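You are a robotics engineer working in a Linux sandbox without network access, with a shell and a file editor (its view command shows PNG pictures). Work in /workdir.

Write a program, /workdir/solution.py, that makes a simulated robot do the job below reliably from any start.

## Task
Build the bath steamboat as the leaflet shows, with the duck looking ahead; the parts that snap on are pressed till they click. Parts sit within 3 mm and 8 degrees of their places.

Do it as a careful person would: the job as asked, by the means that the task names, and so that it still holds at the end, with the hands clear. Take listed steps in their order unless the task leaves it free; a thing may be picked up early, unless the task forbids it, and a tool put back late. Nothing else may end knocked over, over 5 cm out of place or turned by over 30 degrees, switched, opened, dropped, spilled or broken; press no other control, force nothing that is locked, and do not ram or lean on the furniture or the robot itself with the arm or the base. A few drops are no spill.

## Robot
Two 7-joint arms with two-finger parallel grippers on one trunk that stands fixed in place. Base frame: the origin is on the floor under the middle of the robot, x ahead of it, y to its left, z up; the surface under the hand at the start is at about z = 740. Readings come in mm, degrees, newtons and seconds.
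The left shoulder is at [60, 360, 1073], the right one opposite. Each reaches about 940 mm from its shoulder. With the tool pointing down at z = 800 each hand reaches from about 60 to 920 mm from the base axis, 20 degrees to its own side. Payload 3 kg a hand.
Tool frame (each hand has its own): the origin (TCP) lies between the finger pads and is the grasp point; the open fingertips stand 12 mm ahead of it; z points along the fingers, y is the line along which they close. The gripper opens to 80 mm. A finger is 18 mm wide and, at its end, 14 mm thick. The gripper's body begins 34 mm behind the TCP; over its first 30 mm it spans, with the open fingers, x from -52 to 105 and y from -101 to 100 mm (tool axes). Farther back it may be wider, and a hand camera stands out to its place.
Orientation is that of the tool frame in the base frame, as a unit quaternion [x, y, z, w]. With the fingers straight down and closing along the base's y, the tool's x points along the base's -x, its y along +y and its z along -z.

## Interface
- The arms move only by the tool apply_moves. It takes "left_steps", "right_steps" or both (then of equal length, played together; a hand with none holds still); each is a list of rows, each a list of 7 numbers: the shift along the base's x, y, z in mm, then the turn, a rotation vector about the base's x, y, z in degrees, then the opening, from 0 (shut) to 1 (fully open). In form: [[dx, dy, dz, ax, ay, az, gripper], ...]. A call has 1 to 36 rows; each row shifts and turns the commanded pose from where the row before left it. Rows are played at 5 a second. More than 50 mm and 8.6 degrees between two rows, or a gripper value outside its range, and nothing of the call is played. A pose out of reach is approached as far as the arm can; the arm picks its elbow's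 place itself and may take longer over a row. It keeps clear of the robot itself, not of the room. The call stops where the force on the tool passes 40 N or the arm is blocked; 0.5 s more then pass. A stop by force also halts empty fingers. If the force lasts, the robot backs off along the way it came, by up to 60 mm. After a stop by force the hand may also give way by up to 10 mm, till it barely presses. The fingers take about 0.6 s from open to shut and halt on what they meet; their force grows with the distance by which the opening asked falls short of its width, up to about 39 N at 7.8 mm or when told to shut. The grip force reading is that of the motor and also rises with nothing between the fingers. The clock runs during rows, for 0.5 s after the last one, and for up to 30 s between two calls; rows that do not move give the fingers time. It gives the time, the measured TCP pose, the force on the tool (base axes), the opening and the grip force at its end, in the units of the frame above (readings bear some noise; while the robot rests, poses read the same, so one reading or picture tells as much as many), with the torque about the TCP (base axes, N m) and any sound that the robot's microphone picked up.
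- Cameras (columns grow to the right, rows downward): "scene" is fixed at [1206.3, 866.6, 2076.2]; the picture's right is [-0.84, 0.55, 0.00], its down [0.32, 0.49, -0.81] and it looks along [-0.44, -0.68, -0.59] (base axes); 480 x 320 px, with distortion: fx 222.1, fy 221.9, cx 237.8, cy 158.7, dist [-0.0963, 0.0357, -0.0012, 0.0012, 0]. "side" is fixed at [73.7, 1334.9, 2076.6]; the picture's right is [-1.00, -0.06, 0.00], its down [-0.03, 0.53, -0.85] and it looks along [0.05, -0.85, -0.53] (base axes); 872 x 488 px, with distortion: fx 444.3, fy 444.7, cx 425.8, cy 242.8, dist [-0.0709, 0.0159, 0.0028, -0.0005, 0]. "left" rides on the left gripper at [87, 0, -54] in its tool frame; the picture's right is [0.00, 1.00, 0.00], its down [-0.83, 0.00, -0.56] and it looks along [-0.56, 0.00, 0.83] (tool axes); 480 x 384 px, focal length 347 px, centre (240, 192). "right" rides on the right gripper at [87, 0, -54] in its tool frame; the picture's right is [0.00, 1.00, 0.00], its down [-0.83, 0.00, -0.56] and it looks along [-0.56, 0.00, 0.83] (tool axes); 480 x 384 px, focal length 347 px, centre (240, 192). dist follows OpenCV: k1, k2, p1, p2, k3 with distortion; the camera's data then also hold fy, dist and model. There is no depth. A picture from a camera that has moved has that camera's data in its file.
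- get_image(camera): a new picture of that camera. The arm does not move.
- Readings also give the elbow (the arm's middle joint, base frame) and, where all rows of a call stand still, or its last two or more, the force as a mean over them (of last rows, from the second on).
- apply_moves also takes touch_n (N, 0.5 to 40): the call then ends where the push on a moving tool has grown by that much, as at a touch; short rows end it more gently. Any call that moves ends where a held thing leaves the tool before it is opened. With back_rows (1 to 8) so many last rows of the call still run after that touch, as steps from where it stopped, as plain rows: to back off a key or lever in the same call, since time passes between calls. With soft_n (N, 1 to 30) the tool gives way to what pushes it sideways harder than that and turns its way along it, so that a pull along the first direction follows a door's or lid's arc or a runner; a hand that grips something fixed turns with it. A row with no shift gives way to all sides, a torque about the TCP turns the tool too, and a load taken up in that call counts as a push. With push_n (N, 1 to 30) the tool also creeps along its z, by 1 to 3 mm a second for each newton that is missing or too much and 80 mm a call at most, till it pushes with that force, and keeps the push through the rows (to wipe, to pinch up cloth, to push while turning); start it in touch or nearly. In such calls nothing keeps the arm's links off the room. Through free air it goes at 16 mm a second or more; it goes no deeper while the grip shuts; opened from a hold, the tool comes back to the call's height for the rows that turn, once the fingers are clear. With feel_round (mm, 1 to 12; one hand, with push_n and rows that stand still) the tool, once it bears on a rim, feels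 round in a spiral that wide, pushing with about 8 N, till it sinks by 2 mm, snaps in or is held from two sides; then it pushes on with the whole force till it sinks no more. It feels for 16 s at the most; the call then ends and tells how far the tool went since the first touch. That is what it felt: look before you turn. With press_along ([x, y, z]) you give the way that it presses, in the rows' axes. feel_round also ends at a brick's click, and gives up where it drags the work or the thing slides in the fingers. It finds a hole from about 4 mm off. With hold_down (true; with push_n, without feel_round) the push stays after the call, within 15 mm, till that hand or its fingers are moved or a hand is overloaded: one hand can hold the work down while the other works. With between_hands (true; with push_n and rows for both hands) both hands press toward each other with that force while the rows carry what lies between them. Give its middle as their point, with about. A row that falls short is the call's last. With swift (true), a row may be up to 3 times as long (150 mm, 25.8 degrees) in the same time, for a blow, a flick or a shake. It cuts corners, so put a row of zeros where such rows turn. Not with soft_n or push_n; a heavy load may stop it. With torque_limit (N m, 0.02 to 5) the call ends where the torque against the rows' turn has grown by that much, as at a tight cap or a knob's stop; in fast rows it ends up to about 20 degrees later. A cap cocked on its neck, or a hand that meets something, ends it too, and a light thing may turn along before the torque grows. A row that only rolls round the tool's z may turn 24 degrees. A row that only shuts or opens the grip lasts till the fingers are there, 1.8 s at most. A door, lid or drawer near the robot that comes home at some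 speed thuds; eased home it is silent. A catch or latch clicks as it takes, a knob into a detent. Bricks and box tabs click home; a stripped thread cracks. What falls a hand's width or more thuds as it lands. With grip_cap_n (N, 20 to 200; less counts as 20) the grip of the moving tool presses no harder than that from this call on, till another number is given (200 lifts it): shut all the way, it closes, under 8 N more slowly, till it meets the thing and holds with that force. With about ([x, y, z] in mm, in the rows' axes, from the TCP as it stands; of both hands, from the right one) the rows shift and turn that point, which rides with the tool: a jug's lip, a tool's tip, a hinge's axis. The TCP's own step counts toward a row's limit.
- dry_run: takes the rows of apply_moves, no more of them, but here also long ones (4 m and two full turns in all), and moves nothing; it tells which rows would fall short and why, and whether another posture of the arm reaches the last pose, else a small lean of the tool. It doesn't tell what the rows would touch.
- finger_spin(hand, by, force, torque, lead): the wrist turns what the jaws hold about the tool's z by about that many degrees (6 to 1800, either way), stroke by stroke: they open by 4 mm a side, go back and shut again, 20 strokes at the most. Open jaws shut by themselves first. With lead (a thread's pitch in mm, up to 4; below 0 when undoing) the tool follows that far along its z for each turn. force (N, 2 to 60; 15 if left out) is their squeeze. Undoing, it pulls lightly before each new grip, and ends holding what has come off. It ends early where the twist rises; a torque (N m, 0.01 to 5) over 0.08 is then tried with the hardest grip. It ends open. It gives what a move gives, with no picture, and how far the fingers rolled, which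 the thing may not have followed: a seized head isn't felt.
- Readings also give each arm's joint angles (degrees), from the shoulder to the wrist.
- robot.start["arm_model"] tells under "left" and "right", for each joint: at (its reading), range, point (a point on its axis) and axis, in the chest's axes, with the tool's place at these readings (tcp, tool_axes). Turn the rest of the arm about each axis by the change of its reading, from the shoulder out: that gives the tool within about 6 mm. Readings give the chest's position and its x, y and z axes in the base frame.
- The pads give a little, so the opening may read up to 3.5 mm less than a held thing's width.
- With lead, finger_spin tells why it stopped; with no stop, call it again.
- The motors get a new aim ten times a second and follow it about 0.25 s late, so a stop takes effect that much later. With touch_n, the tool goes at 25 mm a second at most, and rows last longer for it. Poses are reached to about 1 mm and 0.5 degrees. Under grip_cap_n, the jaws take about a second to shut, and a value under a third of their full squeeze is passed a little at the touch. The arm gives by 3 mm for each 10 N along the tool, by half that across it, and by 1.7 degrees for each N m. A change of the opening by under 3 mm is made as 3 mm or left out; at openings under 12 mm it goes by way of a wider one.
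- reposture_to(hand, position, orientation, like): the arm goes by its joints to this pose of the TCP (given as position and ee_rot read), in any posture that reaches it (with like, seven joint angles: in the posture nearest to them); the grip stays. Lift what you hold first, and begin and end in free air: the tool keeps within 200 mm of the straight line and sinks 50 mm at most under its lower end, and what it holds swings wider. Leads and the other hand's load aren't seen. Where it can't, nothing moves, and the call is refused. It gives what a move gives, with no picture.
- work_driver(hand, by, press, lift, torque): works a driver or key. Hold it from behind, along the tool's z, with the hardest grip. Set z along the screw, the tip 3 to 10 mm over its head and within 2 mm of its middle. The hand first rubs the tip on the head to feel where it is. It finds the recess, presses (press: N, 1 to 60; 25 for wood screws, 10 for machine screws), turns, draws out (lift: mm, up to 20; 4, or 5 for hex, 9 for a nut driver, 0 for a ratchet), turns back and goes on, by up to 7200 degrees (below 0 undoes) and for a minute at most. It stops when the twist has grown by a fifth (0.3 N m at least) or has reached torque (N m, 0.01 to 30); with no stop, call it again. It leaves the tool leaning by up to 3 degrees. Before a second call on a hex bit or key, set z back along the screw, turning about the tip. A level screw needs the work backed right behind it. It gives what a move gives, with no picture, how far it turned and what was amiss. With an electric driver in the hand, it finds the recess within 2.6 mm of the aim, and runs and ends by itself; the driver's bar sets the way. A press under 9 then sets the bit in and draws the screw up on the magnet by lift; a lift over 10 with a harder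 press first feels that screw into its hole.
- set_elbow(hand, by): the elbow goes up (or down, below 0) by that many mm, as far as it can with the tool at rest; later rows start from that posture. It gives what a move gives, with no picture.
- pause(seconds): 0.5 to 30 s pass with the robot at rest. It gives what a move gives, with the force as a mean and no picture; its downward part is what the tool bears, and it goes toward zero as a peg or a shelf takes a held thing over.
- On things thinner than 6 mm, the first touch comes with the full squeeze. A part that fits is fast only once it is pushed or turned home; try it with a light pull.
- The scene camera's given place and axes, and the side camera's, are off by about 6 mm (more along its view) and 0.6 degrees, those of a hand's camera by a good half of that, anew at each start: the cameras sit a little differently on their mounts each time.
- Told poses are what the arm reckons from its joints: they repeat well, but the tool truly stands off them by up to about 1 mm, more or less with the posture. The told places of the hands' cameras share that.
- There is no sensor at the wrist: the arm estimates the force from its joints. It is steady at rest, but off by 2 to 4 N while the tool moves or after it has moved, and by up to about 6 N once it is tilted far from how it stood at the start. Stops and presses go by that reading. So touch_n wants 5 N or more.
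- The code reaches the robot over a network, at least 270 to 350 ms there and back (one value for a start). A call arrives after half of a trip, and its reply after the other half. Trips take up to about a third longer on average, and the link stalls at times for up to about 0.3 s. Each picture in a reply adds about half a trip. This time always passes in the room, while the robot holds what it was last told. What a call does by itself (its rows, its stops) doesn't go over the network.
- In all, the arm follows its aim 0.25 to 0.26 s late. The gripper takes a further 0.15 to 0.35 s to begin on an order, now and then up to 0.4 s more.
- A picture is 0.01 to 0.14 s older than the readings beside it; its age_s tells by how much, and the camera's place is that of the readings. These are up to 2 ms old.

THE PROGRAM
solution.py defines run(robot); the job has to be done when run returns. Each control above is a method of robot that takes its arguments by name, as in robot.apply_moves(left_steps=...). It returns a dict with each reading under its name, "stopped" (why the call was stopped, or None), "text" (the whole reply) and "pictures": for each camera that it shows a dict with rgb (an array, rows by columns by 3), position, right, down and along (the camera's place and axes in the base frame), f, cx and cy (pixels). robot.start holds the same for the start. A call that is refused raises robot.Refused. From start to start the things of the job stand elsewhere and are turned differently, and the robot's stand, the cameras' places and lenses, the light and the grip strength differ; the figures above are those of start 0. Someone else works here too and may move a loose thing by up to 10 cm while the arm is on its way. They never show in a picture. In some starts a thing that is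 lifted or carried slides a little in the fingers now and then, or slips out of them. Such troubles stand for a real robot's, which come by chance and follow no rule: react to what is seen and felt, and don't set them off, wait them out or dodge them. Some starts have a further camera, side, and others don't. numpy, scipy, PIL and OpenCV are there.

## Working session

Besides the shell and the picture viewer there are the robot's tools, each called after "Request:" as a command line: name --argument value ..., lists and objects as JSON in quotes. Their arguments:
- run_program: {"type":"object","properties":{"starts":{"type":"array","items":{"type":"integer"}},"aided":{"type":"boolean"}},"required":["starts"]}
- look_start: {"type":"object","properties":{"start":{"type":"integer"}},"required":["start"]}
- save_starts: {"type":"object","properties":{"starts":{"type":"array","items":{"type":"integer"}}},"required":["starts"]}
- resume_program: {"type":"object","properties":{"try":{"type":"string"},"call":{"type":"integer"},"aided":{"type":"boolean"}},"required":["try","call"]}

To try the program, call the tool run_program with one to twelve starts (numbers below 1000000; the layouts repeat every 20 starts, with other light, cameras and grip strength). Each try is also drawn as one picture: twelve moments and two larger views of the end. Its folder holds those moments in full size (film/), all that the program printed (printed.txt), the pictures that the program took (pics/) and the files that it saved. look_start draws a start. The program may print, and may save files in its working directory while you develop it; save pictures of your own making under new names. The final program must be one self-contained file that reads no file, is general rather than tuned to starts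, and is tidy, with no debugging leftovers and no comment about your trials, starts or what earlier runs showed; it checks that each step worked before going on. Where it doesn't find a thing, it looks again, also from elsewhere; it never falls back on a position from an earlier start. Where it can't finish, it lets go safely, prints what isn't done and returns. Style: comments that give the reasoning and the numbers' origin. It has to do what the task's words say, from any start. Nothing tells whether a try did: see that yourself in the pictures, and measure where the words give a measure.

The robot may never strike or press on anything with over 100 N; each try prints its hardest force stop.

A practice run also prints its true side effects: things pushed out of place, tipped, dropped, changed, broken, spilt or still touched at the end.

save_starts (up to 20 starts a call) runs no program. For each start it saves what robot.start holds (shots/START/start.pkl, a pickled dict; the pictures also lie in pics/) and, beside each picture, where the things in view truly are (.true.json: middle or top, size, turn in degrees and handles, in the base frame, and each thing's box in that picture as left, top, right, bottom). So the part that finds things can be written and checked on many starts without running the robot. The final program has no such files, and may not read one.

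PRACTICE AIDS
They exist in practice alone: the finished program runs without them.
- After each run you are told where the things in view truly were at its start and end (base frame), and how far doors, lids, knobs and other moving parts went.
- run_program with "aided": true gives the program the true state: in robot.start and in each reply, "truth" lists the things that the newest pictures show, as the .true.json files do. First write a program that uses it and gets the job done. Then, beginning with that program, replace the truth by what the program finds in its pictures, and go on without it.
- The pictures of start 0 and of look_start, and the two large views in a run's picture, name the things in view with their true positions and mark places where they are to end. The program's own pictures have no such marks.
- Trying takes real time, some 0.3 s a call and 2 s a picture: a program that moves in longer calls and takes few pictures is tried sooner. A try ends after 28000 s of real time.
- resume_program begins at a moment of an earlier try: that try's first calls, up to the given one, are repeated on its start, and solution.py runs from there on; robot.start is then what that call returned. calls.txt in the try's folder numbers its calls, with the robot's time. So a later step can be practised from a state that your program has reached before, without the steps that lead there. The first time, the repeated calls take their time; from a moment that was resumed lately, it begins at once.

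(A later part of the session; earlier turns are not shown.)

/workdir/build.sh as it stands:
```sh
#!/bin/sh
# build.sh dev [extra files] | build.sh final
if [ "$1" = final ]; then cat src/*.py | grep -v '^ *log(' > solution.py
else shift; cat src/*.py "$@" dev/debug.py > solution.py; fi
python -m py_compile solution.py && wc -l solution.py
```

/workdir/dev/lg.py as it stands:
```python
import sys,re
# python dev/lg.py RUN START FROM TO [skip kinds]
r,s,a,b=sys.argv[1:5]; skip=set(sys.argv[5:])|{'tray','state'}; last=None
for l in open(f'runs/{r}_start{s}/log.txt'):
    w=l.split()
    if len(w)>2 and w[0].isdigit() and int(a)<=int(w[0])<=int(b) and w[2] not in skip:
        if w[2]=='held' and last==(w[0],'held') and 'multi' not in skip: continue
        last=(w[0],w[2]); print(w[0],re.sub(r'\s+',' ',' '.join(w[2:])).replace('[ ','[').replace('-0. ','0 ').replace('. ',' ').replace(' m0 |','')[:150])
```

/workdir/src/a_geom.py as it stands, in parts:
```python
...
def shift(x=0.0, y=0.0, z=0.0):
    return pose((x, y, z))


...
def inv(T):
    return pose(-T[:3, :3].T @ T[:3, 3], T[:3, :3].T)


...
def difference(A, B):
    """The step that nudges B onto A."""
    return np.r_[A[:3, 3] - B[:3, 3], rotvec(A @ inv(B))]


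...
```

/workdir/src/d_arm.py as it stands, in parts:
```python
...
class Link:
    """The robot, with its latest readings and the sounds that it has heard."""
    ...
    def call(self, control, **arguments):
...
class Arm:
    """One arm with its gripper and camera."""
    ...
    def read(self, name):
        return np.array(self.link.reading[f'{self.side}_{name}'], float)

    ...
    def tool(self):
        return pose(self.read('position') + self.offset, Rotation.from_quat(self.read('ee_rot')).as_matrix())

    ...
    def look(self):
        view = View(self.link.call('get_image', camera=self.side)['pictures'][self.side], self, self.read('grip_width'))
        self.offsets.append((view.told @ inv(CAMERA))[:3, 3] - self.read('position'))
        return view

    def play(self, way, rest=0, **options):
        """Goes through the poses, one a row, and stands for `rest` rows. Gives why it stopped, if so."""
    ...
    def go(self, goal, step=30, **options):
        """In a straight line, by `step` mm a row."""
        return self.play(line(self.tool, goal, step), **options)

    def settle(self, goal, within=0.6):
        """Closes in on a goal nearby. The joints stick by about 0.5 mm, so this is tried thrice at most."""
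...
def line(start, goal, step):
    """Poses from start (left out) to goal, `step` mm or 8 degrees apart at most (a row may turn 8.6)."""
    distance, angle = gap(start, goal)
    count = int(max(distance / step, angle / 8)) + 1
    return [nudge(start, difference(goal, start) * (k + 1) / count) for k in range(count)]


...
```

View /workdir/tmp/v.png

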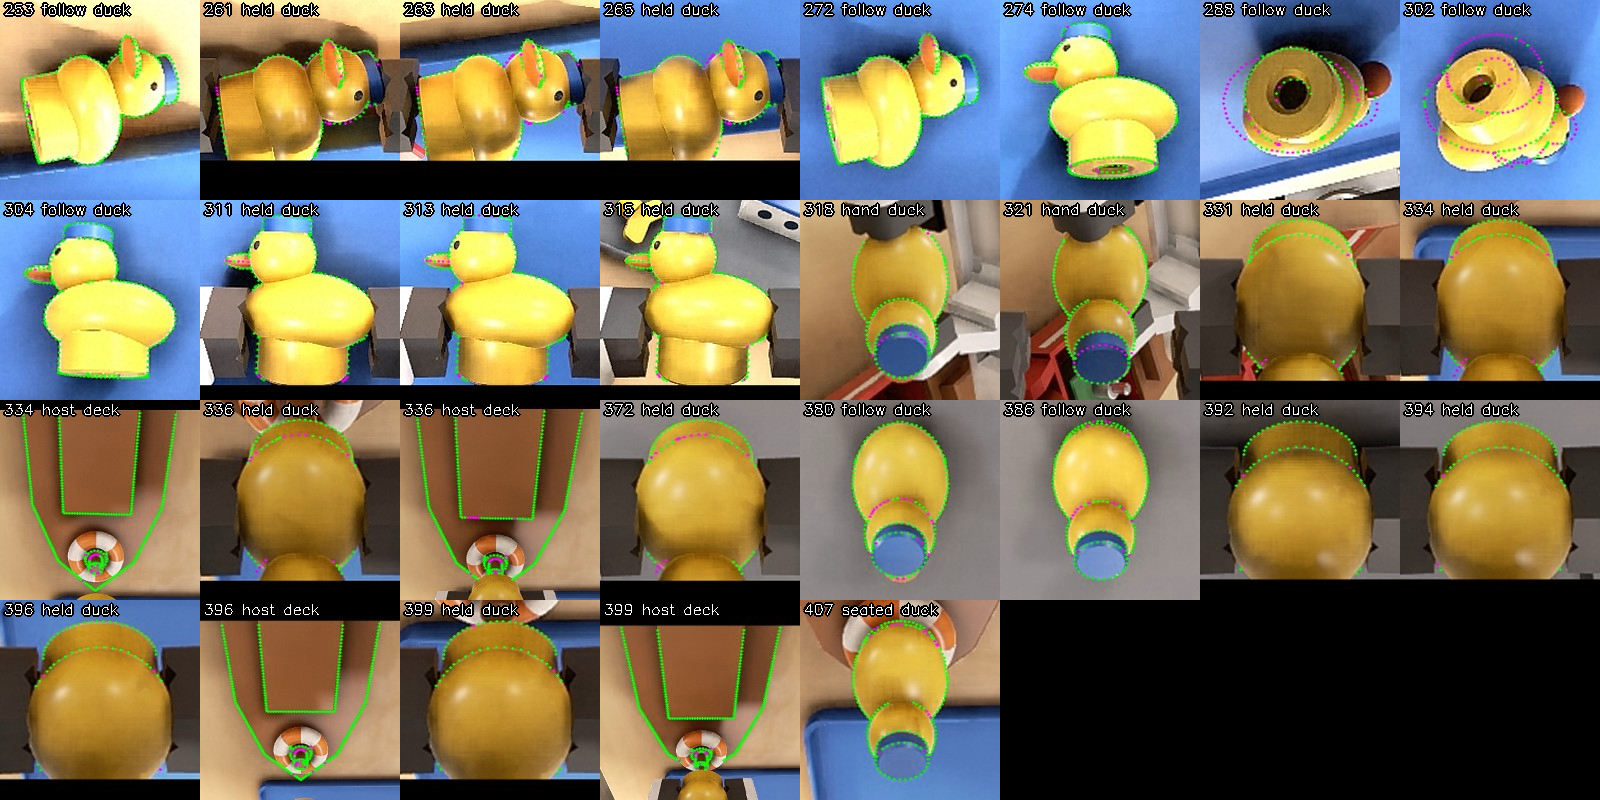

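```bash
cd /workdir && cat runs/019_start8/printed.txt | head -40; grep -l feel_round dev/*.py bak/*/*.py; grep -h "press" runs/018_start{3,6,8,9}/log.txt | grep -v mast | cut -c1-110 | head -40
```

```text
-2 [ 0.1  0.  -0.1  0.   0.   0. ] [-0.7  1.4  5.9] [-4.1  0.6  2.1] None 
-2 [ 0.3  0.1 -0.1  0.1 -0.3  0. ] [-2.2  0.7  9.9] [-4.1  0.4  2.1] None 
-2 [ 0.8  0.6 -0.4  0.  -0.4  0. ] [-3.4 -0.2 13.6] [-3.6 -0.7  2. ] None 
-2 [ 0.9  0.7 -0.5  0.  -0.6  0. ] [-4.  -1.2 16.9] [-3.6 -1.1  1.9] None 
-2 [ 1.   0.8 -4.2  0.2 -0.3 -0. ] [-1.3  1.2 12.8] [-1.5 -0.6  1.5] snap 
-2 [ 1.1  0.8 -4.2  0.2 -0.3 -0. ] [-2.7  0.5 16.4] [-1.5 -0.3  1.6] None 
-2 [ 1.3  0.8 -4.2  0.2 -0.3 -0.1] [-4.  -0.2 20.4] [-1.7  0.   1.5] None 
-2 [ 1.6  0.8 -4.5  0.2 -0.3 -0.1] [-5.4 -1.  24.4] [-2.   0.6  1.5] None 
-2 [ 1.7  0.9 -4.5  0.2 -0.4 -0.1] [-4.7 -1.7 27.6] [-2.   0.2  1.4] None 
-2 [ 1.9  1.  -4.6  0.3 -0.5 -0.2] [-5.9 -2.3 31.4] [-2.1  0.4  1.1] None 
-2 [ 2.3  1.3 -4.6  0.3 -0.6 -0.3] [-7.3 -2.9 35.2] [-2.   0.4  0.7] None 
2 [ 2.5  1.4 -4.6  0.3 -0.6 -0.3] [-6.2 -2.4 31.6] [-1.6  0.1  1. ] None 
2 [ 2.6  1.4 -4.6  0.3 -0.6 -0.3] [-4.1  0.3 27.1] [-1.2 -0.2  0.9] None 
2 [ 2.6  1.4 -4.6  0.4 -0.5 -0.1] [-2.6  1.2 23.2] [-1.  -0.8  0.9] None 
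2 [ 2.6  1.4 -4.6  0.4 -0.5 -0.1] [-1.1  2.1 19.2] [-0.9 -1.1  1. ] None 
2 [ 2.5  1.4 -4.6  0.4 -0.5 -0.1] [ 0.2  2.8 15.3] [-1.  -1.6  1. ] None 
2 [ 2.5  1.4 -4.5  0.3 -0.6 -0.1] [ 0.9  1.8 11.7] [-0.9 -2.1  1.1] None 
2 [ 2.   1.1 -4.5  0.3 -0.5 -0. ] [2.1 2.6 8. ] [-0.7 -2.6  1.5] None 
2 [ 1.   0.7 -4.4  0.2 -0.4  0. ] [1.9 2.7 4.8] [-0.5 -2.3  0.3] None 
2 [ 0.1  0.1 -4.4  0.1 -0.3  0.1] [1.4 2.9 1.8] [-0.4 -2.2  0.6] None 
2 [ 0.1 -0.4 -3.7  0.   0.   0. ] [ 0.3  2.  -1.5] [-1.5 -1.3  0.7] None 
2 [ 0.2  0.  -1.6  0.   0.   0. ] [ 0.5  2.5 -2.2] [-2.  -1.2  0.7] None 
156  336s press deck 26 [ 0.3 -0.1 -0.  -0.5 -0.2 -0.1] [0.4 0.4 3.1] ['snap']
228  476s press duck 26 [ 2.1 -0.4  0.6 -0.3  0.2  0. ] [-0.8  1.3  3.8] ['snap']
310  650s press winder 26 [-1.2  0.4  1.2  0.4 -0.1  0. ] [-1.  -1.6  0.6] ['snap']
339  716s press cabin 26 [ 0.5 -0.1  1.1 -0.3 -0.1  0.3] [-0.8  1.2  0.4] ['snap']
399  994s press stack 26 [ 1.5 -0.7  0.5  0.  -0.5 -0.2] [-2.   0.4  3.9] ['snap']
444 1102s press stack 26 [ 0.3  0.2  1.1 -0.2 -0.2  0.3] [0.8 1.6 2.8] ['snap']
481 1177s press wheelhouse 26 [ 1.4 -1.3  1.3  0.3 -0.   0.1] [ 0.7 -0.5 -1.5] ['snap']
507 1231s press roof 26 [ 0.5  1.1 -1.5  0.3 -0.   0.2] [ 1.  -0.2 -3. ] ['snap']
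160  354s press deck 26 [ 0.4 -1.1 -0.6 -0.3  0.2 -0.4] [-0.7  1.   1.4] ['snap']
256  549s press duck 26 [ 1.6 -1.2  0.8 -0.3 -0.5 -0.3] [-3.3  0.9  2. ] ['snap']
334  698s press winder 26 [ 0.6 -1.5  3.5 -0.  -0.1  0.4] [0.3 0.8 0.1] ['snap']
365  768s press cabin 26 [ 1.3 -1.5  1.   0.2 -0.1 -0.1] [-3.2  0.8  2.2] ['snap']
429 1049s press stack 26 [ 1.6 -0.3 -0.1  0.1 -0.  -0.2] [-3.2  1.6  1.9] ['snap']
476 1184s press stack 26 [ 1.1  1.4 -0.   0.1 -0.6  0.3] [-0.7 -1.8  0.2] ['snap']
507 1246s press wheelhouse 26 [ 0.9  0.5  1.2  0.3 -0.   0. ] [ 1.5  0.6 -2.8] ['snap']
539 1307s press roof 26 [ 1.1  1.1  0.2  0.1  0.1 -0.2] [ 1.2 -0.6  0.1] ['snap']
186  414s press deck 26 [ 0.9 -1.1  0.4 -1.  -0.1 -0.2] [ 0.6 -1.9 -0.1] ['snap']
261  562s press duck 26 [ 0.5 -0.8  0.3 -0.   0.1 -0.2] [-0.1  1.   0.5] ['snap']
310  665s press winder 26 [ 0.6  2.2  0.4 -0.4 -0.5 -0.2] [-0.8  1.4  6.6] ['snap']
336  727s press cabin 26 [ 1.1 -0.4  1.4 -0.   0.1 -0.1] [-2.   1.4  2.9] ['snap']
401  988s press stack 26 [ 1.  -0.7 -0.2 -0.3 -0.4 -0.4] [-0.9  1.7  2.6] ['snap']
444 1088s press stack 26 [ 0.6 -0.5  0.6  0.2 -0.2 -0.5] [-0.8 -1.  -0.6] ['snap']
468 1144s press wheelhouse 26 [ 2.3  0.4  1.1  0.3 -0.2  0. ] [0.9 0.4 4.3] ['snap']
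491 1193s press roof 26 [ 1.6  0.6  0.4  0.1 -0.7 -0.4] [0.8 2.1 5.3] ['snap', 'pop']
180  395s press deck 26 [ 3.7 -1.6  0.3 -0.6 -0.2  0.1] [ 0.  -0.2  1.1] ['snap']
270  601s press duck 26 [ 0.9 -1.7 -0.  -0.2 -0.5  0.2] [ 0.3 -0.6  1.4] ['snap']
296  652s press winder 26 [ 0.9 -0.6 -0.5  0.  -0.1 -0.2] [ 0.  -0.1  3.5] ['snap']
321  712s press cabin 26 [ 0.3 -0.9  1.2 -0.3 -0.2 -0.2] [-0.2  0.9  0.4] ['snap']
363  834s press stack 26 [ 1.7 -1.   1.2 -0.5 -0.   0.1] [ 1.3 -0.2  3.5] ['snap']
428 1121s press stack 26 [ 1.2 -0.4  0.3 -0.6 -0.5  0.3] [-0.6 -0.1  4.2] ['snap']
452 1177s press wheelhouse 26 [ 1.3 -0.1  0.6  0.  -0.5 -0.2] [0.3 0.4 1.4] ['snap']
474 1224s press roof 26 [ 1.3  0.1  0.6  0.5 -0.6  0.3] [ 0.6 -0.1  3.9] ['snap']
```

```bash
cd /workdir && python dev/lg.py 018 4 70 275 boat host follow put | cut -c1-120 | head -90
```

```text
73 peck motor (0, 0) [0.2 -0.6 0.2 -0.4 0.1 -0.2] [1.4 -2.7 -1 ] []
76 seated motor l [0.4 1 1 -0.1 0.3 -0.1] e [68] err [-1.1 0.7 1.2] yaw -0 tilt 0/0
76 plan ballast l table c7.5 w50 tilt1 tw0 at [759 270 744.] real 391s
82 approach [0.7 0.3 -1.1 -0.1 0.2 -0.1]
83 close 49.7 50.0
84 held ballast l [-2 0.5 -0.3 0.3 -0.2 -3 ] e [13] err [-3.4 -1.2 0.7] yaw 3 tilt 1/0
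86 held ballast l [1.1 0.6 0.9 -0.1 0 0.1] e [39] err [-2.6 -1.9 0.2] yaw 3 tilt 1/0
86 SLID [2.8 -0.3 0.2 -1.1 0.1 2.3]
86 plan ballast l table c6.5 w50 tilt1 tw1 at [759 270 784.] real 428s
88 held ballast l [0 0.1 0 0 0 0.1] e [67] err [-0.4 -0.8 0.8] yaw 1 tilt 0/0
93 plan ballast l home c2.6 w20 tilt0 tw0 at [644 416 740.] real 462s
99 approach [-0.3 -0.8 -0.5 0.4 0.1 0.1]
100 close 19.6 20.0
101 held ballast l [0 -0.3 -0.3 -0.1 -0.2 0.1] e [62] err [-1.8 -0.4 0.2] yaw -0 tilt 0/0
103 held ballast l [0.2 0 -0.2 0 0 0 ] e [63] err [-1.1 -0.8 -0.2] yaw 0 tilt 0/0
103 plan ballast l table c6.5 w20 tilt0 tw0 at [643 415 781.] real 496s
105 held ballast l [0.2 0 -0.2 0 0 0 ] e [63] err [-1.9 -0.6 0.2] yaw 0 tilt 0/0
113 plan ballast l home c2.6 w20 tilt0 tw0 at [644 416 740.] real 525s
122 approach [0 -0.3 -0.5 0 -0.1 0.1]
123 close 19.6 20.0
124 held ballast l [0.7 -0.4 0 -0.2 0.7 0 ] e [63] err [-1.5 0.2 0.3] yaw -0 tilt 0/0
126 held ballast l [0.1 0 0 -0.1 0.2 0 ] e [62] err [-2.3 -0.1 0.6] yaw 0 tilt 0/0
126 plan ballast l table c6.5 w20 tilt0 tw1 at [643 417 781.] real 553s
128 held ballast l [0.1 0 0 0 0.2 0 ] e [62] err [-1.6 -0.4 -0.2] yaw -0 tilt 0/0
133 plan ballast l home c2.6 w20 tilt0 tw0 at [644 415 740.] real 574s
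140 approach [0.1 0.6 -0.4 -0.3 0 0.1]
141 close 19.6 20.0
142 held ballast l [0.4 -0.4 -0.1 0 0.4 0 ] e [62] err [-1.5 -0.3 0.2] yaw 0 tilt 0/0
144 held ballast l [0.1 0 -0.1 0 0.1 0 ] e [62] err [-1.9 0.2 0.2] yaw 0 tilt 0/0
144 plan ballast l table c6.5 w20 tilt0 tw0 at [644 415 780.] real 601s
146 held ballast l [0.1 0 -0.1 0 0.1 0 ] e [63] err [-1.2 0.3 0.1] yaw 0 tilt 0/0
153 plan ballast l home c2.6 w20 tilt0 tw0 at [643 415 740.] real 628s
160 approach [0.1 0.7 0.2 -0.3 -0.1 0 ]
161 close 19.6 20.0
162 held ballast l [0.1 -0.3 -0.1 -0.1 0.4 0 ] e [63] err [-1.6 -0.5 0.6] yaw 0 tilt 0/0
164 held ballast l [0.2 0 -0.1 0 0.1 0 ] e [64] err [-2 -0.1 -0.1] yaw 0 tilt 0/0
164 plan ballast l table c6.5 w20 tilt0 tw0 at [643 416 780.] real 653s
166 held ballast l [0.2 0 -0.1 0 0.1 0.1] e [65] err [-1.2 -0.6 0.5] yaw -0 tilt 0/0
171 plan ballast l home c2.6 w20 tilt0 tw0 at [644 417 740.] real 680s
178 approach [-0.1 1 0.3 0.3 -0.1 0 ]
179 close 19.6 20.0
180 held ballast l [0.5 -0.4 -0.3 0 -0.1 0.2] e [61] err [-0.4 -0.3 0.2] yaw 0 tilt 0/0
182 held ballast l [0.2 -0.1 -0.2 0 0 0 ] e [61] err [-0.5 0.6 0.1] yaw 0 tilt 0/0
182 plan ballast l home c2.5 w20 tilt0 tw0 at [643 419 780.] real 714s
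184 held ballast l [0.3 -0.1 -0.3 0 0 0 ] e [63] err [-2.1 0.7 0.8] yaw -0 tilt 0/0
187 held ballast l [0.3 0 -0.3 0 0 -0.1] e [63] err [-2.1 0.4 0.1] yaw 0 tilt 1/1
189 peck ballast (0, 0) [-0.1 -0.1 1 -0.1 0 -0.1] [-0.8 -1.4 0.3] []
192 seated ballast l [-0.5 -1.1 -1.7 -1.2 0.1 0.3] e [64] err [-1.2 -1.2 -1.4] yaw 0 tilt 1/0
192 plan wheel l home c0.5 w46 tilt0 tw0 at [829 273 770.] real 747s
201 approach [-0.5 -0.8 0.3 -0.1 0 0.1]
202 close 45.1 46.0
203 held wheel l [0.1 -0.3 0 -0.4 0 0.1] e [66] err [-1 -0.3 0 ] yaw 0 tilt 90/90
205 held wheel l [-0.2 0 -0.1 0 0 -0.1] e [67] err [-1.5 -0.5 -0.1] yaw 0 tilt 90/90
205 plan wheel l home c0.0 w46 tilt1 tw0 at [828 274 810.] real 775s
207 held wheel l [0 0 0 0 0 -0.] e [67] err [-1.7 -0.6 0.4] yaw 1 tilt 91/89
209 held wheel l [0 0 -0.1 0 0 0 ] e [68] err [-1.4 0.1 0.2] yaw -0 tilt 90/90
215 peck wheel (0, 0) [0 -0.4 0.4 -0.1 0.1 -0.2] [0 -2.2 -0.1] []
218 seated wheel l [1.5 -0.2 -0.2 1.3 -0.2 0.4] e [69] err [-1.6 0.4 -0.1] yaw 0 tilt 90/90
218 plan deck l home c0.4 w39 tilt0 tw0 at [685 201 744.] real 812s
225 approach [-0.1 0.3 0.7 0.3 0.2 -0.3]
226 close 38.3 39.2
227 held deck l [-0.1 -0.3 0.3 -0.3 -0.7 -0.2] e [68] err [-1.2 -0.1 -0.4] yaw -0 tilt 1/0
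229 held deck l [-0.1 0.1 0.1 -0.2 -0.1 -0.1] e [67] err [-1 -0.3 -0.4] yaw 0 tilt 1/0
229 plan deck l home c0.3 w39 tilt1 tw1 at [685 201 783.] real 836s
231 held deck l [0 0 0.1 -0.2 0 0 ] e [64] err [-1.2 -0.5 -0.4] yaw -0 tilt 0/0
236 held deck l [0 0.1 0.1 -0.2 0 -0.1] e [66] err [-1.2 0.2 -0.5] yaw -0 tilt 0/0
243 peck deck (0, 0) [0.3 -0.4 0.8 -0.3 0 -0.3] [-2.5 0.4 4.1] []
244 heard snap
244 press deck 26 [0.4 -0.6 -0.3 -0.5 -0.1 -0.3] [0.2 -2.2 1.9] ['snap']
247 seated deck l [0.4 -0.6 -0.7 -0.3 -0.6 -0.3] e [69] err [-1.3 -0.6 -0.9] yaw 0 tilt 0/0
247 plan ring r home c3.7 w37 tilt8 tw0 at [678 -368 745.] real 888s
257 approach [0 -0.7 -0.5 0.1 0.1 0.1]
258 close 34.1 36.6
259 held ring r [0.2 -0.1 -0.1 0 -0.1 -0.3] e [71] err [-1.8 2.2 1.4] yaw 90 tilt 0/0
261 held ring r [0 0 0 0 -0.1 0 ] e [72] err [-1.4 1.6 0.5] yaw 90 tilt 0/0
261 plan ring NONE [676.6 -367.6 785.6] [0 0 1.]
261 TROUBLE the ring is held awkwardly
265 held ring r [0 0 0 0 -0.1 0 ] e [72] err [-1.3 2.1 1 ] yaw 90 tilt 1/0
275 plan ring NONE [708.4 -392 746.3] [0 0 1.]
```

```bash
cd /workdir && python dev/lg.py 018 10 186 250 | cut -c1-130; echo; python dev/lg.py 018 8 493 512 | cut -c1-150; echo; python dev/lg.py 018 3 71 95 | cut -c1-130;  python dev/lg.py 018 3 540 572 | cut -c1-130
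```

```text
187 boat boat l [0.7 0.4 2.7 -0.9 0.5 -0.4] e [30] err [0.6 1.1 2.9] yaw -0 tilt 1/0
187 boat boat l [0.7 0.4 2.8 -0.9 0.5 -0.4] e [30] err [0.6 1.1 2.9] yaw -0 tilt 1/0
187 seated deck l [-0.1 0.1 -0.7 -0.6 0 -0.3] e [65] err [0.1 0.7 -1 ] yaw -0 tilt 0/0
187 plan ring r home c2.1 w37 tilt8 tw0 at [611 -279 740.] real 726s
190 follow ring r [-0.1 -0.5 1.4 0.2 -0.8 -1.4] e [70 72] m89 | err [-1.1 -0.7 1.6] yaw -0 tilt 1/0
195 approach [-0.5 0.1 0 -0.2 0.2 -0.2]
196 close 34.0 36.6
197 held ring r [0.4 0.5 0 0.1 -0.2 -0.3] e [68] err [-1.4 -0.2 1.8] yaw -0 tilt 1/0
199 held ring r [0 0 0.1 -0.1 0 0 ] e [70] err [-1.5 0 1.2] yaw -0 tilt 1/0
199 plan ring r home c0.1 w37 tilt7 tw0 at [610 -279 781.] real 759s
201 held ring r [0.5 -0.1 1.6 -0.1 0.3 0.1] e [67] err [-0.3 -3.3 2.6] yaw -0 tilt 1/2
201 boat boat r [0.3 -1.2 0.4 0.4 -0.3 -0.5] e [62] err [0.3 -0.3 0.4] yaw -0 tilt 0/0
201 host deck r [-0.1 0 0 0.1 -0.1 0.2] e [63] err [-0.2 -0.3 -0.6] yaw -0 tilt 1/0
206 held ring r [0.4 -0.1 1.7 -0.1 0.5 0.1] e [66] err [-1 -2.2 2 ] yaw -1 tilt 0/1
206 boat boat r [-0.3 -0.3 -0.1 0 -0.3 0 ] e [63] err [0.2 -0.5 -0.1] yaw -0 tilt 0/0
206 host deck r [-0.1 0 0 0 -0.1 0.1] e [61] err [-0.4 -0.3 -0.7] yaw -0 tilt 0/0
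209 peck ring (0, 0) [-0.1 0.2 12.9 0 -0.3 0 ] [1.7 1.8 -1 ] []
212 boat boat r [0 0.4 -0.3 0.7 -0.2 0 ] e [61] err [0.3 0.1 -0.4] yaw -0 tilt 1/0
212 seated ring r [-0.5 -2 4.9 0 -1.1 7.9] e [71] err [-1.3 -2.2 3.4] yaw -1 tilt 1/0
215 seated ring r [-0.3 -1.2 3.4 -0.4 -0.4 8.5] e [70 70] err [-1.2 -1.4 1.9] yaw 0 tilt 1/0
215 TROUBLE the ring does not sit right
219 boat boat l [-0.7 0.1 -0.3 0.2 -0.2 0.3] e [64] err [-0.3 0.5 -0.4] yaw -0 tilt 0/0
219 plan ring r home c3.7 w37 tilt7 tw0 at [637 -93 781.] real 816s
222 follow ring r [-0.3 -0.5 1.4 -0.1 0.3 0 ] e [70 71 70] m95 | err [-1.5 -1.9 3.3] yaw -0 tilt 0/0
226 approach [-0.2 0 -0.2 -0.3 0.4 0.5]
227 close 35.2 36.6
228 held ring r [1.3 0.4 0.4 0.2 0 0.5] e [60] err [-0.9 -3.1 2.9] yaw -1 tilt 0/0
230 held ring r [-0.4 0 0.3 0 0.2 0 ] e [67] err [-1.2 -2.8 2.2] yaw -1 tilt 0/0
230 plan ring r home c2.1 w37 tilt7 tw1 at [636 -95 822.] real 845s
232 held ring r [-0.3 0 0.3 -0.1 0 0 ] e [67] err [-1.3 -3.1 1.9] yaw -1 tilt 0/0
232 boat boat r [0.5 -1.1 0.8 0.3 -0.2 -0.3] e [61] err [0.2 -0.5 0.7] yaw -0 tilt 0/0
232 host deck r [-0.1 -0.1 0.1 0 -0.1 0 ] e [60] err [-0.3 -0.5 0 ] yaw -0 tilt 0/0
237 held ring r [-0.5 0.1 0.4 0 0.3 0 ] e [65] err [-1.2 -1.9 2.1] yaw -1 tilt 0/0
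237 boat boat r [-0.3 0.3 -0.1 0.1 -0.1 0.2] e [64] err [0.1 -0.1 -0.1] yaw -0 tilt 0/0
237 host deck r [0 -0.1 0 0 0 -0.1] e [63] err [-0.2 -0.2 -0.7] yaw -0 tilt 0/0
243 peck ring (0, 0) [0.3 -0.8 12.3 -0.2 0 0 ] [1.9 -0.3 0.4] []
246 boat boat r [-0.1 -0.6 0.7 0.4 -0.3 -0.1] e [57] err [0.1 -0.7 0.7] yaw -0 tilt 0/0
246 seated ring r [-1.1 -1.9 3.9 0.2 -0.8 -6.8] e [71] err [-1.2 -2.7 3.8] yaw -0 tilt 1/0
248 seated ring r [-0.7 -1.1 2.2 -0.2 -0.4 -6.5] e [69 70] err [-0.8 -1.9 2.2] yaw 0 tilt 1/0
248 plan duck r hand c7.2 w36 tilt13 tw0 at [722 -384 760.] real 895s
250 follow duck r [0.8 0.4 -0.9 -6.4 1.5 0.6] e [58 65 58] m86 | err [0.3 -0.4 0.1] yaw -1 tilt 98/99

494 boat boat r [1 -0.1 1.7 -0.5 0.3 1 ] e [60] err [0.3 -2.7 1.7] yaw -1 tilt 1/0
494 seated roof r [-0.2 1.1 -1.2 1.3 -0.6 -0.3] e [66] err [0.1 -0.8 -1.3] yaw -0 tilt 1/0
494 plan mast r hand c12.8 w13 tilt5 tw40 at [830 -388 750.] real 2686s
496 follow mast r [-0.6 0.3 0.1 1.5 1.8 1 ] e [66 73 72] m78 | err [0.5 -2 0.7] yaw -0 tilt 85/84
502 approach [-0.2 0 0.9 -0.2 0 0.1]
503 STOP stopped in row 1 (right hand): the force on the tool passed its limit at 40 N (the readings are from after the stop); the commanded pose is n
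503 close 11.3 12.8
504 held mast r [-5.5 -1.4 0.7 0.7 0 6.5] e [54] err [-2.6 0.5 -4 ] yaw 5 tilt 84/84
506 held mast r [0.1 -0.3 -0.1 0 0 0.4] e [60] err [-2.7 0.4 -4.3] yaw 4 tilt 84/84
506 plan mast r hand c3.1 w13 tilt7 tw33 at [839 -383 789.] real 2713s
509 held mast r [0 -0.2 0 0 0.1 0.3] e [64] err [-1.5 3.6 -2 ] yaw 17 tilt 45/45
512 hand mast l [0.7 -0.2 -0.7 -0.4 7 4.4] e [50 66] err [-1.2 2.7 -2.6] yaw 23 tilt 45/45

72 boat boat l [0.4 -0.2 -0.1 0.1 0 0 ] e [67] err [0.8 -0.1 -0.1] yaw -1 tilt 0/0
72 seated motor l [0.3 0.7 1.2 -0.1 0.1 0.4] e [67] err [1.5 0.5 1.1] yaw -0 tilt 0/0
72 plan ballast l home c2.9 w20 tilt8 tw0 at [698 406 744.] real 359s
74 follow ballast l [0.6 -0.5 -0.2 0.1 0.1 -0.3] e [57 64 63] m75 | err [0.9 0.3 -0.1] yaw -0 tilt 0/0
79 approach [1 -0.1 7.3 0.1 0 0.1] stopped in row 6 (left hand): the force
79 TROUBLE the fingers meet something on their way
84 boat boat l [-0.4 1.1 -0.2 0.1 -0.1 0.1] e [72] err [0.4 1 -0.2] yaw -0 tilt 0/0
84 plan ballast l home c2.9 w20 tilt8 tw0 at [699 405 744.] real 395s
86 follow ballast l [0 0 -0.2 0 0 0 ] e [7 57 64 63] m16 | err [30 3.4 -0.1] yaw -1 tilt 0/0
86 found ballast [663.5 397.7 744.2] [0 0 1.] 1
86 plan ballast l home c3.1 w20 tilt1 tw0 at [663 398 744.] real 405s
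88 follow ballast l [6.6 4.4 0 -0.1 0 0.1] e [61 64] m83 | err [1.1 0 0.2] yaw -1 tilt 1/0
95 approach [-0.7 0.3 0.1 0.1 0.2 0 ]
540 held mast r [0.2 0.4 0.2 0 0.4 0.3] e [60] err [0.4 -0.5 0.3] yaw -1 tilt 95/95
542 held mast r [-0.1 0.1 0 0 0 -0.1] e [61] err [0.4 -0.7 0.2] yaw -0 tilt 95/95
542 plan mast r hand c3.1 w13 tilt3 tw1 at [676 -282 793.] real 2892s
544 held mast r [-0.1 0.1 0 0 0 -0.1] e [64] err [-0.7 -0.9 -0.1] yaw 0 tilt 49/49
547 hand mast l [1 1.2 1.2 0.3 -1.2 -1.2] e [68 65] err [0.8 -0.8 0.2] yaw -1 tilt 49/49
550 hand mast l [0.9 0.9 0.9 0.5 -0.6 -0.6] e [69 65] err [0.7 -1.2 -0.2] yaw -0 tilt 48/49
555 approach [-0.8 10.6 9 0.3 -0.1 0.1]
555 TROUBLE the fingers meet something on their way
562 held mast r [0 0.1 -0.1 0 -0.1 -0.2] e [60] err [0.4 -1.7 0.4] yaw -1 tilt 180/179
564 put mast [0.3 -0.1 -0.9 -0.1 -0.1 0.2]
567 follow mast r [2.2 -5.7 -0.1 0.1 0.1 14.5] e [3] err [22.5 26.2 29.7] yaw -6 tilt 180/95
569 found mast [662.1 -383.9 760.3] [0.1 1 -0.2] 1
572 boat boat l [0.8 1.7 -0.1 -0.1 0.1 -0.1] e [71] err [0.3 0.4 -0.1] yaw -0 tilt 0/0
572 plan mast r hand c3.3 w13 tilt4 tw0 at [662 -384 760.] real 3030s
```

```bash
cd /workdir && cp -r src bak/v4 && cat > dev/e10.py <<'E'
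def run(robot):
    link=Link(robot); arm=Arm(link,'left'); arm.opening=float(arm.read('grip_width')); T0=arm.tool; o=Arm(link,'right')
    print(arm.opening,o.read('grip_width'),arm.read('joint angles'),o.read('joint angles'),(inv(o.tool)@arm.tool).round(2))
    way=[arm.tool,*line(arm.tool,arm.tool@shift(z=14),3)]
    rows=[[*map(float,difference(b,a)),arm.opening/80] for a,b in zip(way,way[1:])]
    print(robot.dry_run(left_steps=rows)['text'][:600])
    r=link.call('apply_moves',left_steps=rows,touch_n=8); print(r['text'][:500]); print(difference(arm.tool,T0))
    arm.look(); o.look()
E
./build.sh dev dev/e10.py; sed -n 548,556p runs/018_start3/calls.txt
```

```text
2227 solution.py
548 1349.2 s apply_moves
549 1350.9 s apply_moves
550 1351.4 s get_image
551 1353.4 s apply_moves
552 1354.9 s apply_moves
553 1356.5 s apply_moves
554 1358.1 s apply_moves
555 1359.4 s apply_moves
556 1361.4 s pause
```

Request:
resume_program --try "018_start3" --call 554

```text
start 3: the program ran to its end; ended at 1361 s after 4 calls; force stops 0; side effects: bt mast is still touched; picture: runs/020_start3/film.png
truly, at the start (base frame, mm): boat hull middle [769.0, -2.0, 760.0], turned -98.0 degrees; ballast bar middle [698.0, 405.0, 752.0], turned -144.0 degrees; clockwork motor middle [710.0, 285.0, 767.0], turned -90.0 degrees; paddle wheel middle [780.0, 374.0, 770.0], turned -90.0 degrees; flag mast middle [863.0, -330.0, 746.0], turned -87.0 degrees; life ring middle [783.0, -450.0, 745.0], turned -62.0 degrees; wing winder middle [720.0, 236.0, 750.0], turned -167.0 degrees; boat deck middle [637.0, 302.0, 759.0], turned -90.0 degrees; boat cabin middle [806.0, 224.0, 764.0], turned -21.0 degrees; smokestack middle [829.0, -210.0, 753.0], turned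 179.0 degrees; smokestack middle [837.0, -282.0, 753.0], turned 2.0 degrees; wheelhouse middle [773.0, -215.0, 758.0], turned 34.0 degrees; wheelhouse roof middle [562.0, -298.0, 754.0], turned 24.0 degrees; duck captain middle [700.0, -369.0, 756.0], turned 104.0 degrees; boat tray middle [715.0, -285.0, 749.0], turned -90.0 degrees; boat fittings tray middle [715.0, 305.0, 746.0], turned -90.0 degrees
truly, at the end (base frame, mm): boat hull middle [623.0, 20.0, 760.0], turned -90.0 degrees; ballast bar middle [623.0, -9.0, 754.0], turned -90.0 degrees; clockwork motor middle [622.0, 64.0, 769.0], turned -90.0 degrees; paddle wheel middle [622.0, 126.0, 770.0], turned 90.0 degrees; flag mast middle [729.0, -113.0, 819.0], turned -175.0 degrees; life ring middle [623.0, -66.0, 784.0], turned 0.0 degrees; wing winder middle [622.0, 64.0, 796.0], turned -89.0 degrees; boat deck middle [623.0, -32.0, 785.0], turned -90.0 degrees; boat cabin middle [623.0, -4.0, 800.0], turned -90.0 degrees; smokestack middle [635.0, 17.0, 831.0], turned -143.0 degrees; smokestack middle [611.0, 17.0, 831.0], turned -31.0 degrees; wheelhouse middle [623.0, -22.0, 823.0], turned 90.0 degrees; wheelhouse roof middle [623.0, -22.0, 843.0], turned -90.0 degrees; duck captain middle [623.0, -69.0, 811.0], turned -91.0 degrees; boat tray middle [716.0, -285.0, 749.0], turned -90.0 degrees; steamboat leaflet middle [981.0, -11.0, 873.0], turned -85.0 degrees
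16.3 11.7 [ 163.6  -98.7  -98.5   72.9  -59.3   42.3 -134.1] [-41.4  79.   63.7  96.3 -24.6  35.5 -79.3] [[  0.   -0.1   1.  -43.4]
 [ -1.   -0.1   0.    0.3]
 [  0.1  -1.   -0.1  10.8]
 [  0.    0.    0.    1. ]]
left hand would fall short: row 1, 3, 5 (row 1: joint 1, 2 at its end (1 is at the shoulder); short by 4.0 mm and 0.0 degrees; another posture of the arm reaches the last pose)
time: 1359.4
left_position: [719.2, -95.8, 837.1]
left_ee_rot: [0.911, 0.059, -0.029, 0.407]
left_wrist_force: [0.9, 1.6, 0.1]
left_ft_torque: [-0.24, 0.09, -0.05]
left_grip_width: 16.3
left_grip_force: 0.0
left_joint angles: [163.6, -98.7, -98.5, 72.9, -59.3, 42.3, -134.1]
left_elbow: [380.9, 369.1, 1013.0]
left hand out of reach, approached as far as the arm can: row 1 (row 1: joint 1, 2 at its end (1 is at the shoulder); short by 4.0 mm and 0.0 degrees)
right_position: [719.5, -132.5, 811.5]

[0. 0. 0. 0. 0. 0.]
```

```bash
cd /workdir && cat > dev/e10.py <<'E'
def run(robot):
    link=Link(robot); arm=Arm(link,'left'); arm.opening=0; T0=arm.tool
    def show(tag,r=None): print(tag,difference(arm.tool,T0).round(1),arm.read('wrist_force'),link.heard,round(link.reading['time'],1),'' if r is None else [l[:230] for l in r['text'].split('\n') if not l.startswith(('left_','right_','time','chest'))])
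    # ramp first
    arm.go(shift(z=-12)@T0,step=2,touch_n=8,rest=1); show('touch')
    for k in range(4):
        arm.play([shift(z=-2)@arm.tool],rest=1); show('ramp')
        if arm.read('wrist_force')[2]>13: break
    arm.go(shift(z=8)@T0); arm.settle(T0,0.5)
    for off in ((2.5,0),(0,-2.5),(-2.5,2)):
        arm.settle(shift(*off,0)@T0,0.5); show('over')
        arm.go(shift(*off,-12)@T0,step=2,touch_n=8,rest=1); show('touch')
        r=link.call('apply_moves',left_steps=[[0]*7]*2,push_n=9,feel_round=4,press_along=[0,0,-1]); show('felt',r)
        arm.go(shift(z=14)@arm.tool); arm.settle(T0,0.5)
    arm.look()
E
./build.sh dev dev/e10.py
```

```text
2234 solution.py
```

Request:
resume_program --try "018_start2" --call 343

```text
start 2: the program ran to its end; ended at 841 s after 31 calls; force stops 0; side effects: bt duck is still touched; picture: runs/021_start2/film.png
truly, at the start (base frame, mm): boat hull middle [711.0, 51.0, 760.0], turned 10.0 degrees; ballast bar middle [549.0, 334.0, 748.0], turned 22.0 degrees; clockwork motor middle [710.0, 285.0, 767.0], turned -90.0 degrees; paddle wheel middle [780.0, 374.0, 770.0], turned -90.0 degrees; flag mast middle [826.0, -353.0, 749.0], turned -155.0 degrees; life ring middle [679.0, -244.0, 749.0], turned -131.0 degrees; wing winder middle [679.0, 204.0, 750.0], turned 75.0 degrees; boat deck middle [637.0, 302.0, 759.0], turned -90.0 degrees; boat cabin middle [776.0, 262.0, 764.0], turned 2.0 degrees; smokestack middle [913.0, -254.0, 749.0], turned 7.0 degrees; smokestack middle [822.0, -132.0, 749.0], turned 153.0 degrees; wheelhouse middle [769.0, -439.0, 754.0], turned 107.0 degrees; wheelhouse roof middle [716.0, -362.0, 756.0], turned -67.0 degrees; duck captain middle [634.0,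 -440.0, 752.0], turned -103.0 degrees; boat tray middle [715.0, -285.0, 749.0], turned -90.0 degrees; boat fittings tray middle [715.0, 305.0, 746.0], turned -90.0 degrees
truly, at the end (base frame, mm): boat hull middle [615.0, 20.0, 760.0], turned -83.0 degrees; ballast bar middle [618.0, -9.0, 754.0], turned -83.0 degrees; clockwork motor middle [609.0, 63.0, 769.0], turned 97.0 degrees; paddle wheel middle [602.0, 125.0, 770.0], turned 96.0 degrees; flag mast middle [825.0, -352.0, 749.0], turned -154.0 degrees; life ring middle [625.0, -67.0, 784.0], turned 8.0 degrees; wing winder middle [679.0, 204.0, 750.0], turned 75.0 degrees; boat deck middle [620.0, -32.0, 785.0], turned -83.0 degrees; boat cabin middle [776.0, 262.0, 764.0], turned 2.0 degrees; smokestack middle [913.0, -254.0, 749.0], turned 7.0 degrees; smokestack middle [822.0, -132.0, 749.0], turned 153.0 degrees; wheelhouse middle [769.0, -439.0, 754.0], turned 107.0 degrees; wheelhouse roof middle [715.0, -361.0, 756.0], turned -67.0 degrees; duck captain middle [619.0, -90.0, 822.0], turned -89.0 degrees; boat tray middle [713.0, -283.0, 749.0], turned -90.0 degrees; boat fittings tray middle [715.0, 305.0, 746.0], turned -90.0 degrees
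touch [  0.    0.2 -11.5   0.    0.    0. ] [1.6 0.4 2.1] [] 762.6 
ramp [  0.2  -0.1 -11.6   0.   -0.2  -0. ] [1.3 0.4 4.6] [] 763.8 
ramp [  0.6  -0.4 -11.8   0.   -0.2  -0. ] [-0.1  2.   8.6] [] 765.0 
ramp [  0.6  -0.7 -11.9  -0.1  -0.2  -0. ] [ 0.   2.6 11.6] [] 766.2 
ramp [  0.7  -0.8 -12.   -0.2  -0.3  -0. ] [-0.5  2.2 15. ] [] 767.4 
over [ 2.6  0.3 -0.1  0.   0.   0. ] [-2.1  0.  -0.9] [] 774.4 
touch [ 2.8 -0.7 -3.2  0.   0.   0. ] [-2.3  1.   0.1] [] 776.2 
felt [ 3.6 -0.7 -3.3 -0.1 -0.1 -0.5] [2.  2.  6.3] [] 793.6 ["left joints allow a turn about the tool's z of: [180.0, -190.0]", 'the left tool went since the first touch: [0.7, 0.2, -0.1]', 'head pan, tilt: [-2.4, 44.0]']
over [ 0.  -2.4 -0.3 -0.   0.2 -0.1] [-0.9 -0.9 -0.6] [] 800.7 
touch [ 0.4 -2.9 -3.3  0.1  0.2 -0.1] [-1.  -2.4 -0.4] [] 802.6 
felt [ 2.1  0.6 -5.1 -0.2  0.  -0.4] [-4.   0.3  6.6] [] 820.0 ["left joints allow a turn about the tool's z of: [180.0, -190.0]", 'the left tool went since the first touch: [1.6, 3.3, -1.9]', 'head pan, tilt: [-2.4, 44.0]']
over [-2.6  1.7  0.3  0.3  0.2  0.2] [ 0.7 -0.7 -0.3] [] 823.4 
touch [-2.1  1.3 -4.8 -0.1  0.2  0.1] [ 1.4 -0.2 -0.1] [] 825.6 
felt [ -0.8  -4.6 -15.1  -0.2  -0.4  -0.2] [-0.5  0.4  1.4] [] 835.9 ["left joints allow a turn about the tool's z of: [180.0, -190.0]", 'the left tool went since the first touch: [1.4, -5.9, -10.2]', 'head pan, tilt: [-2.4, 44.0]', 'stopped in row 2 (left hand): it sank and bears again, or is held from two sides; the commanded pose is now the measured one']
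```

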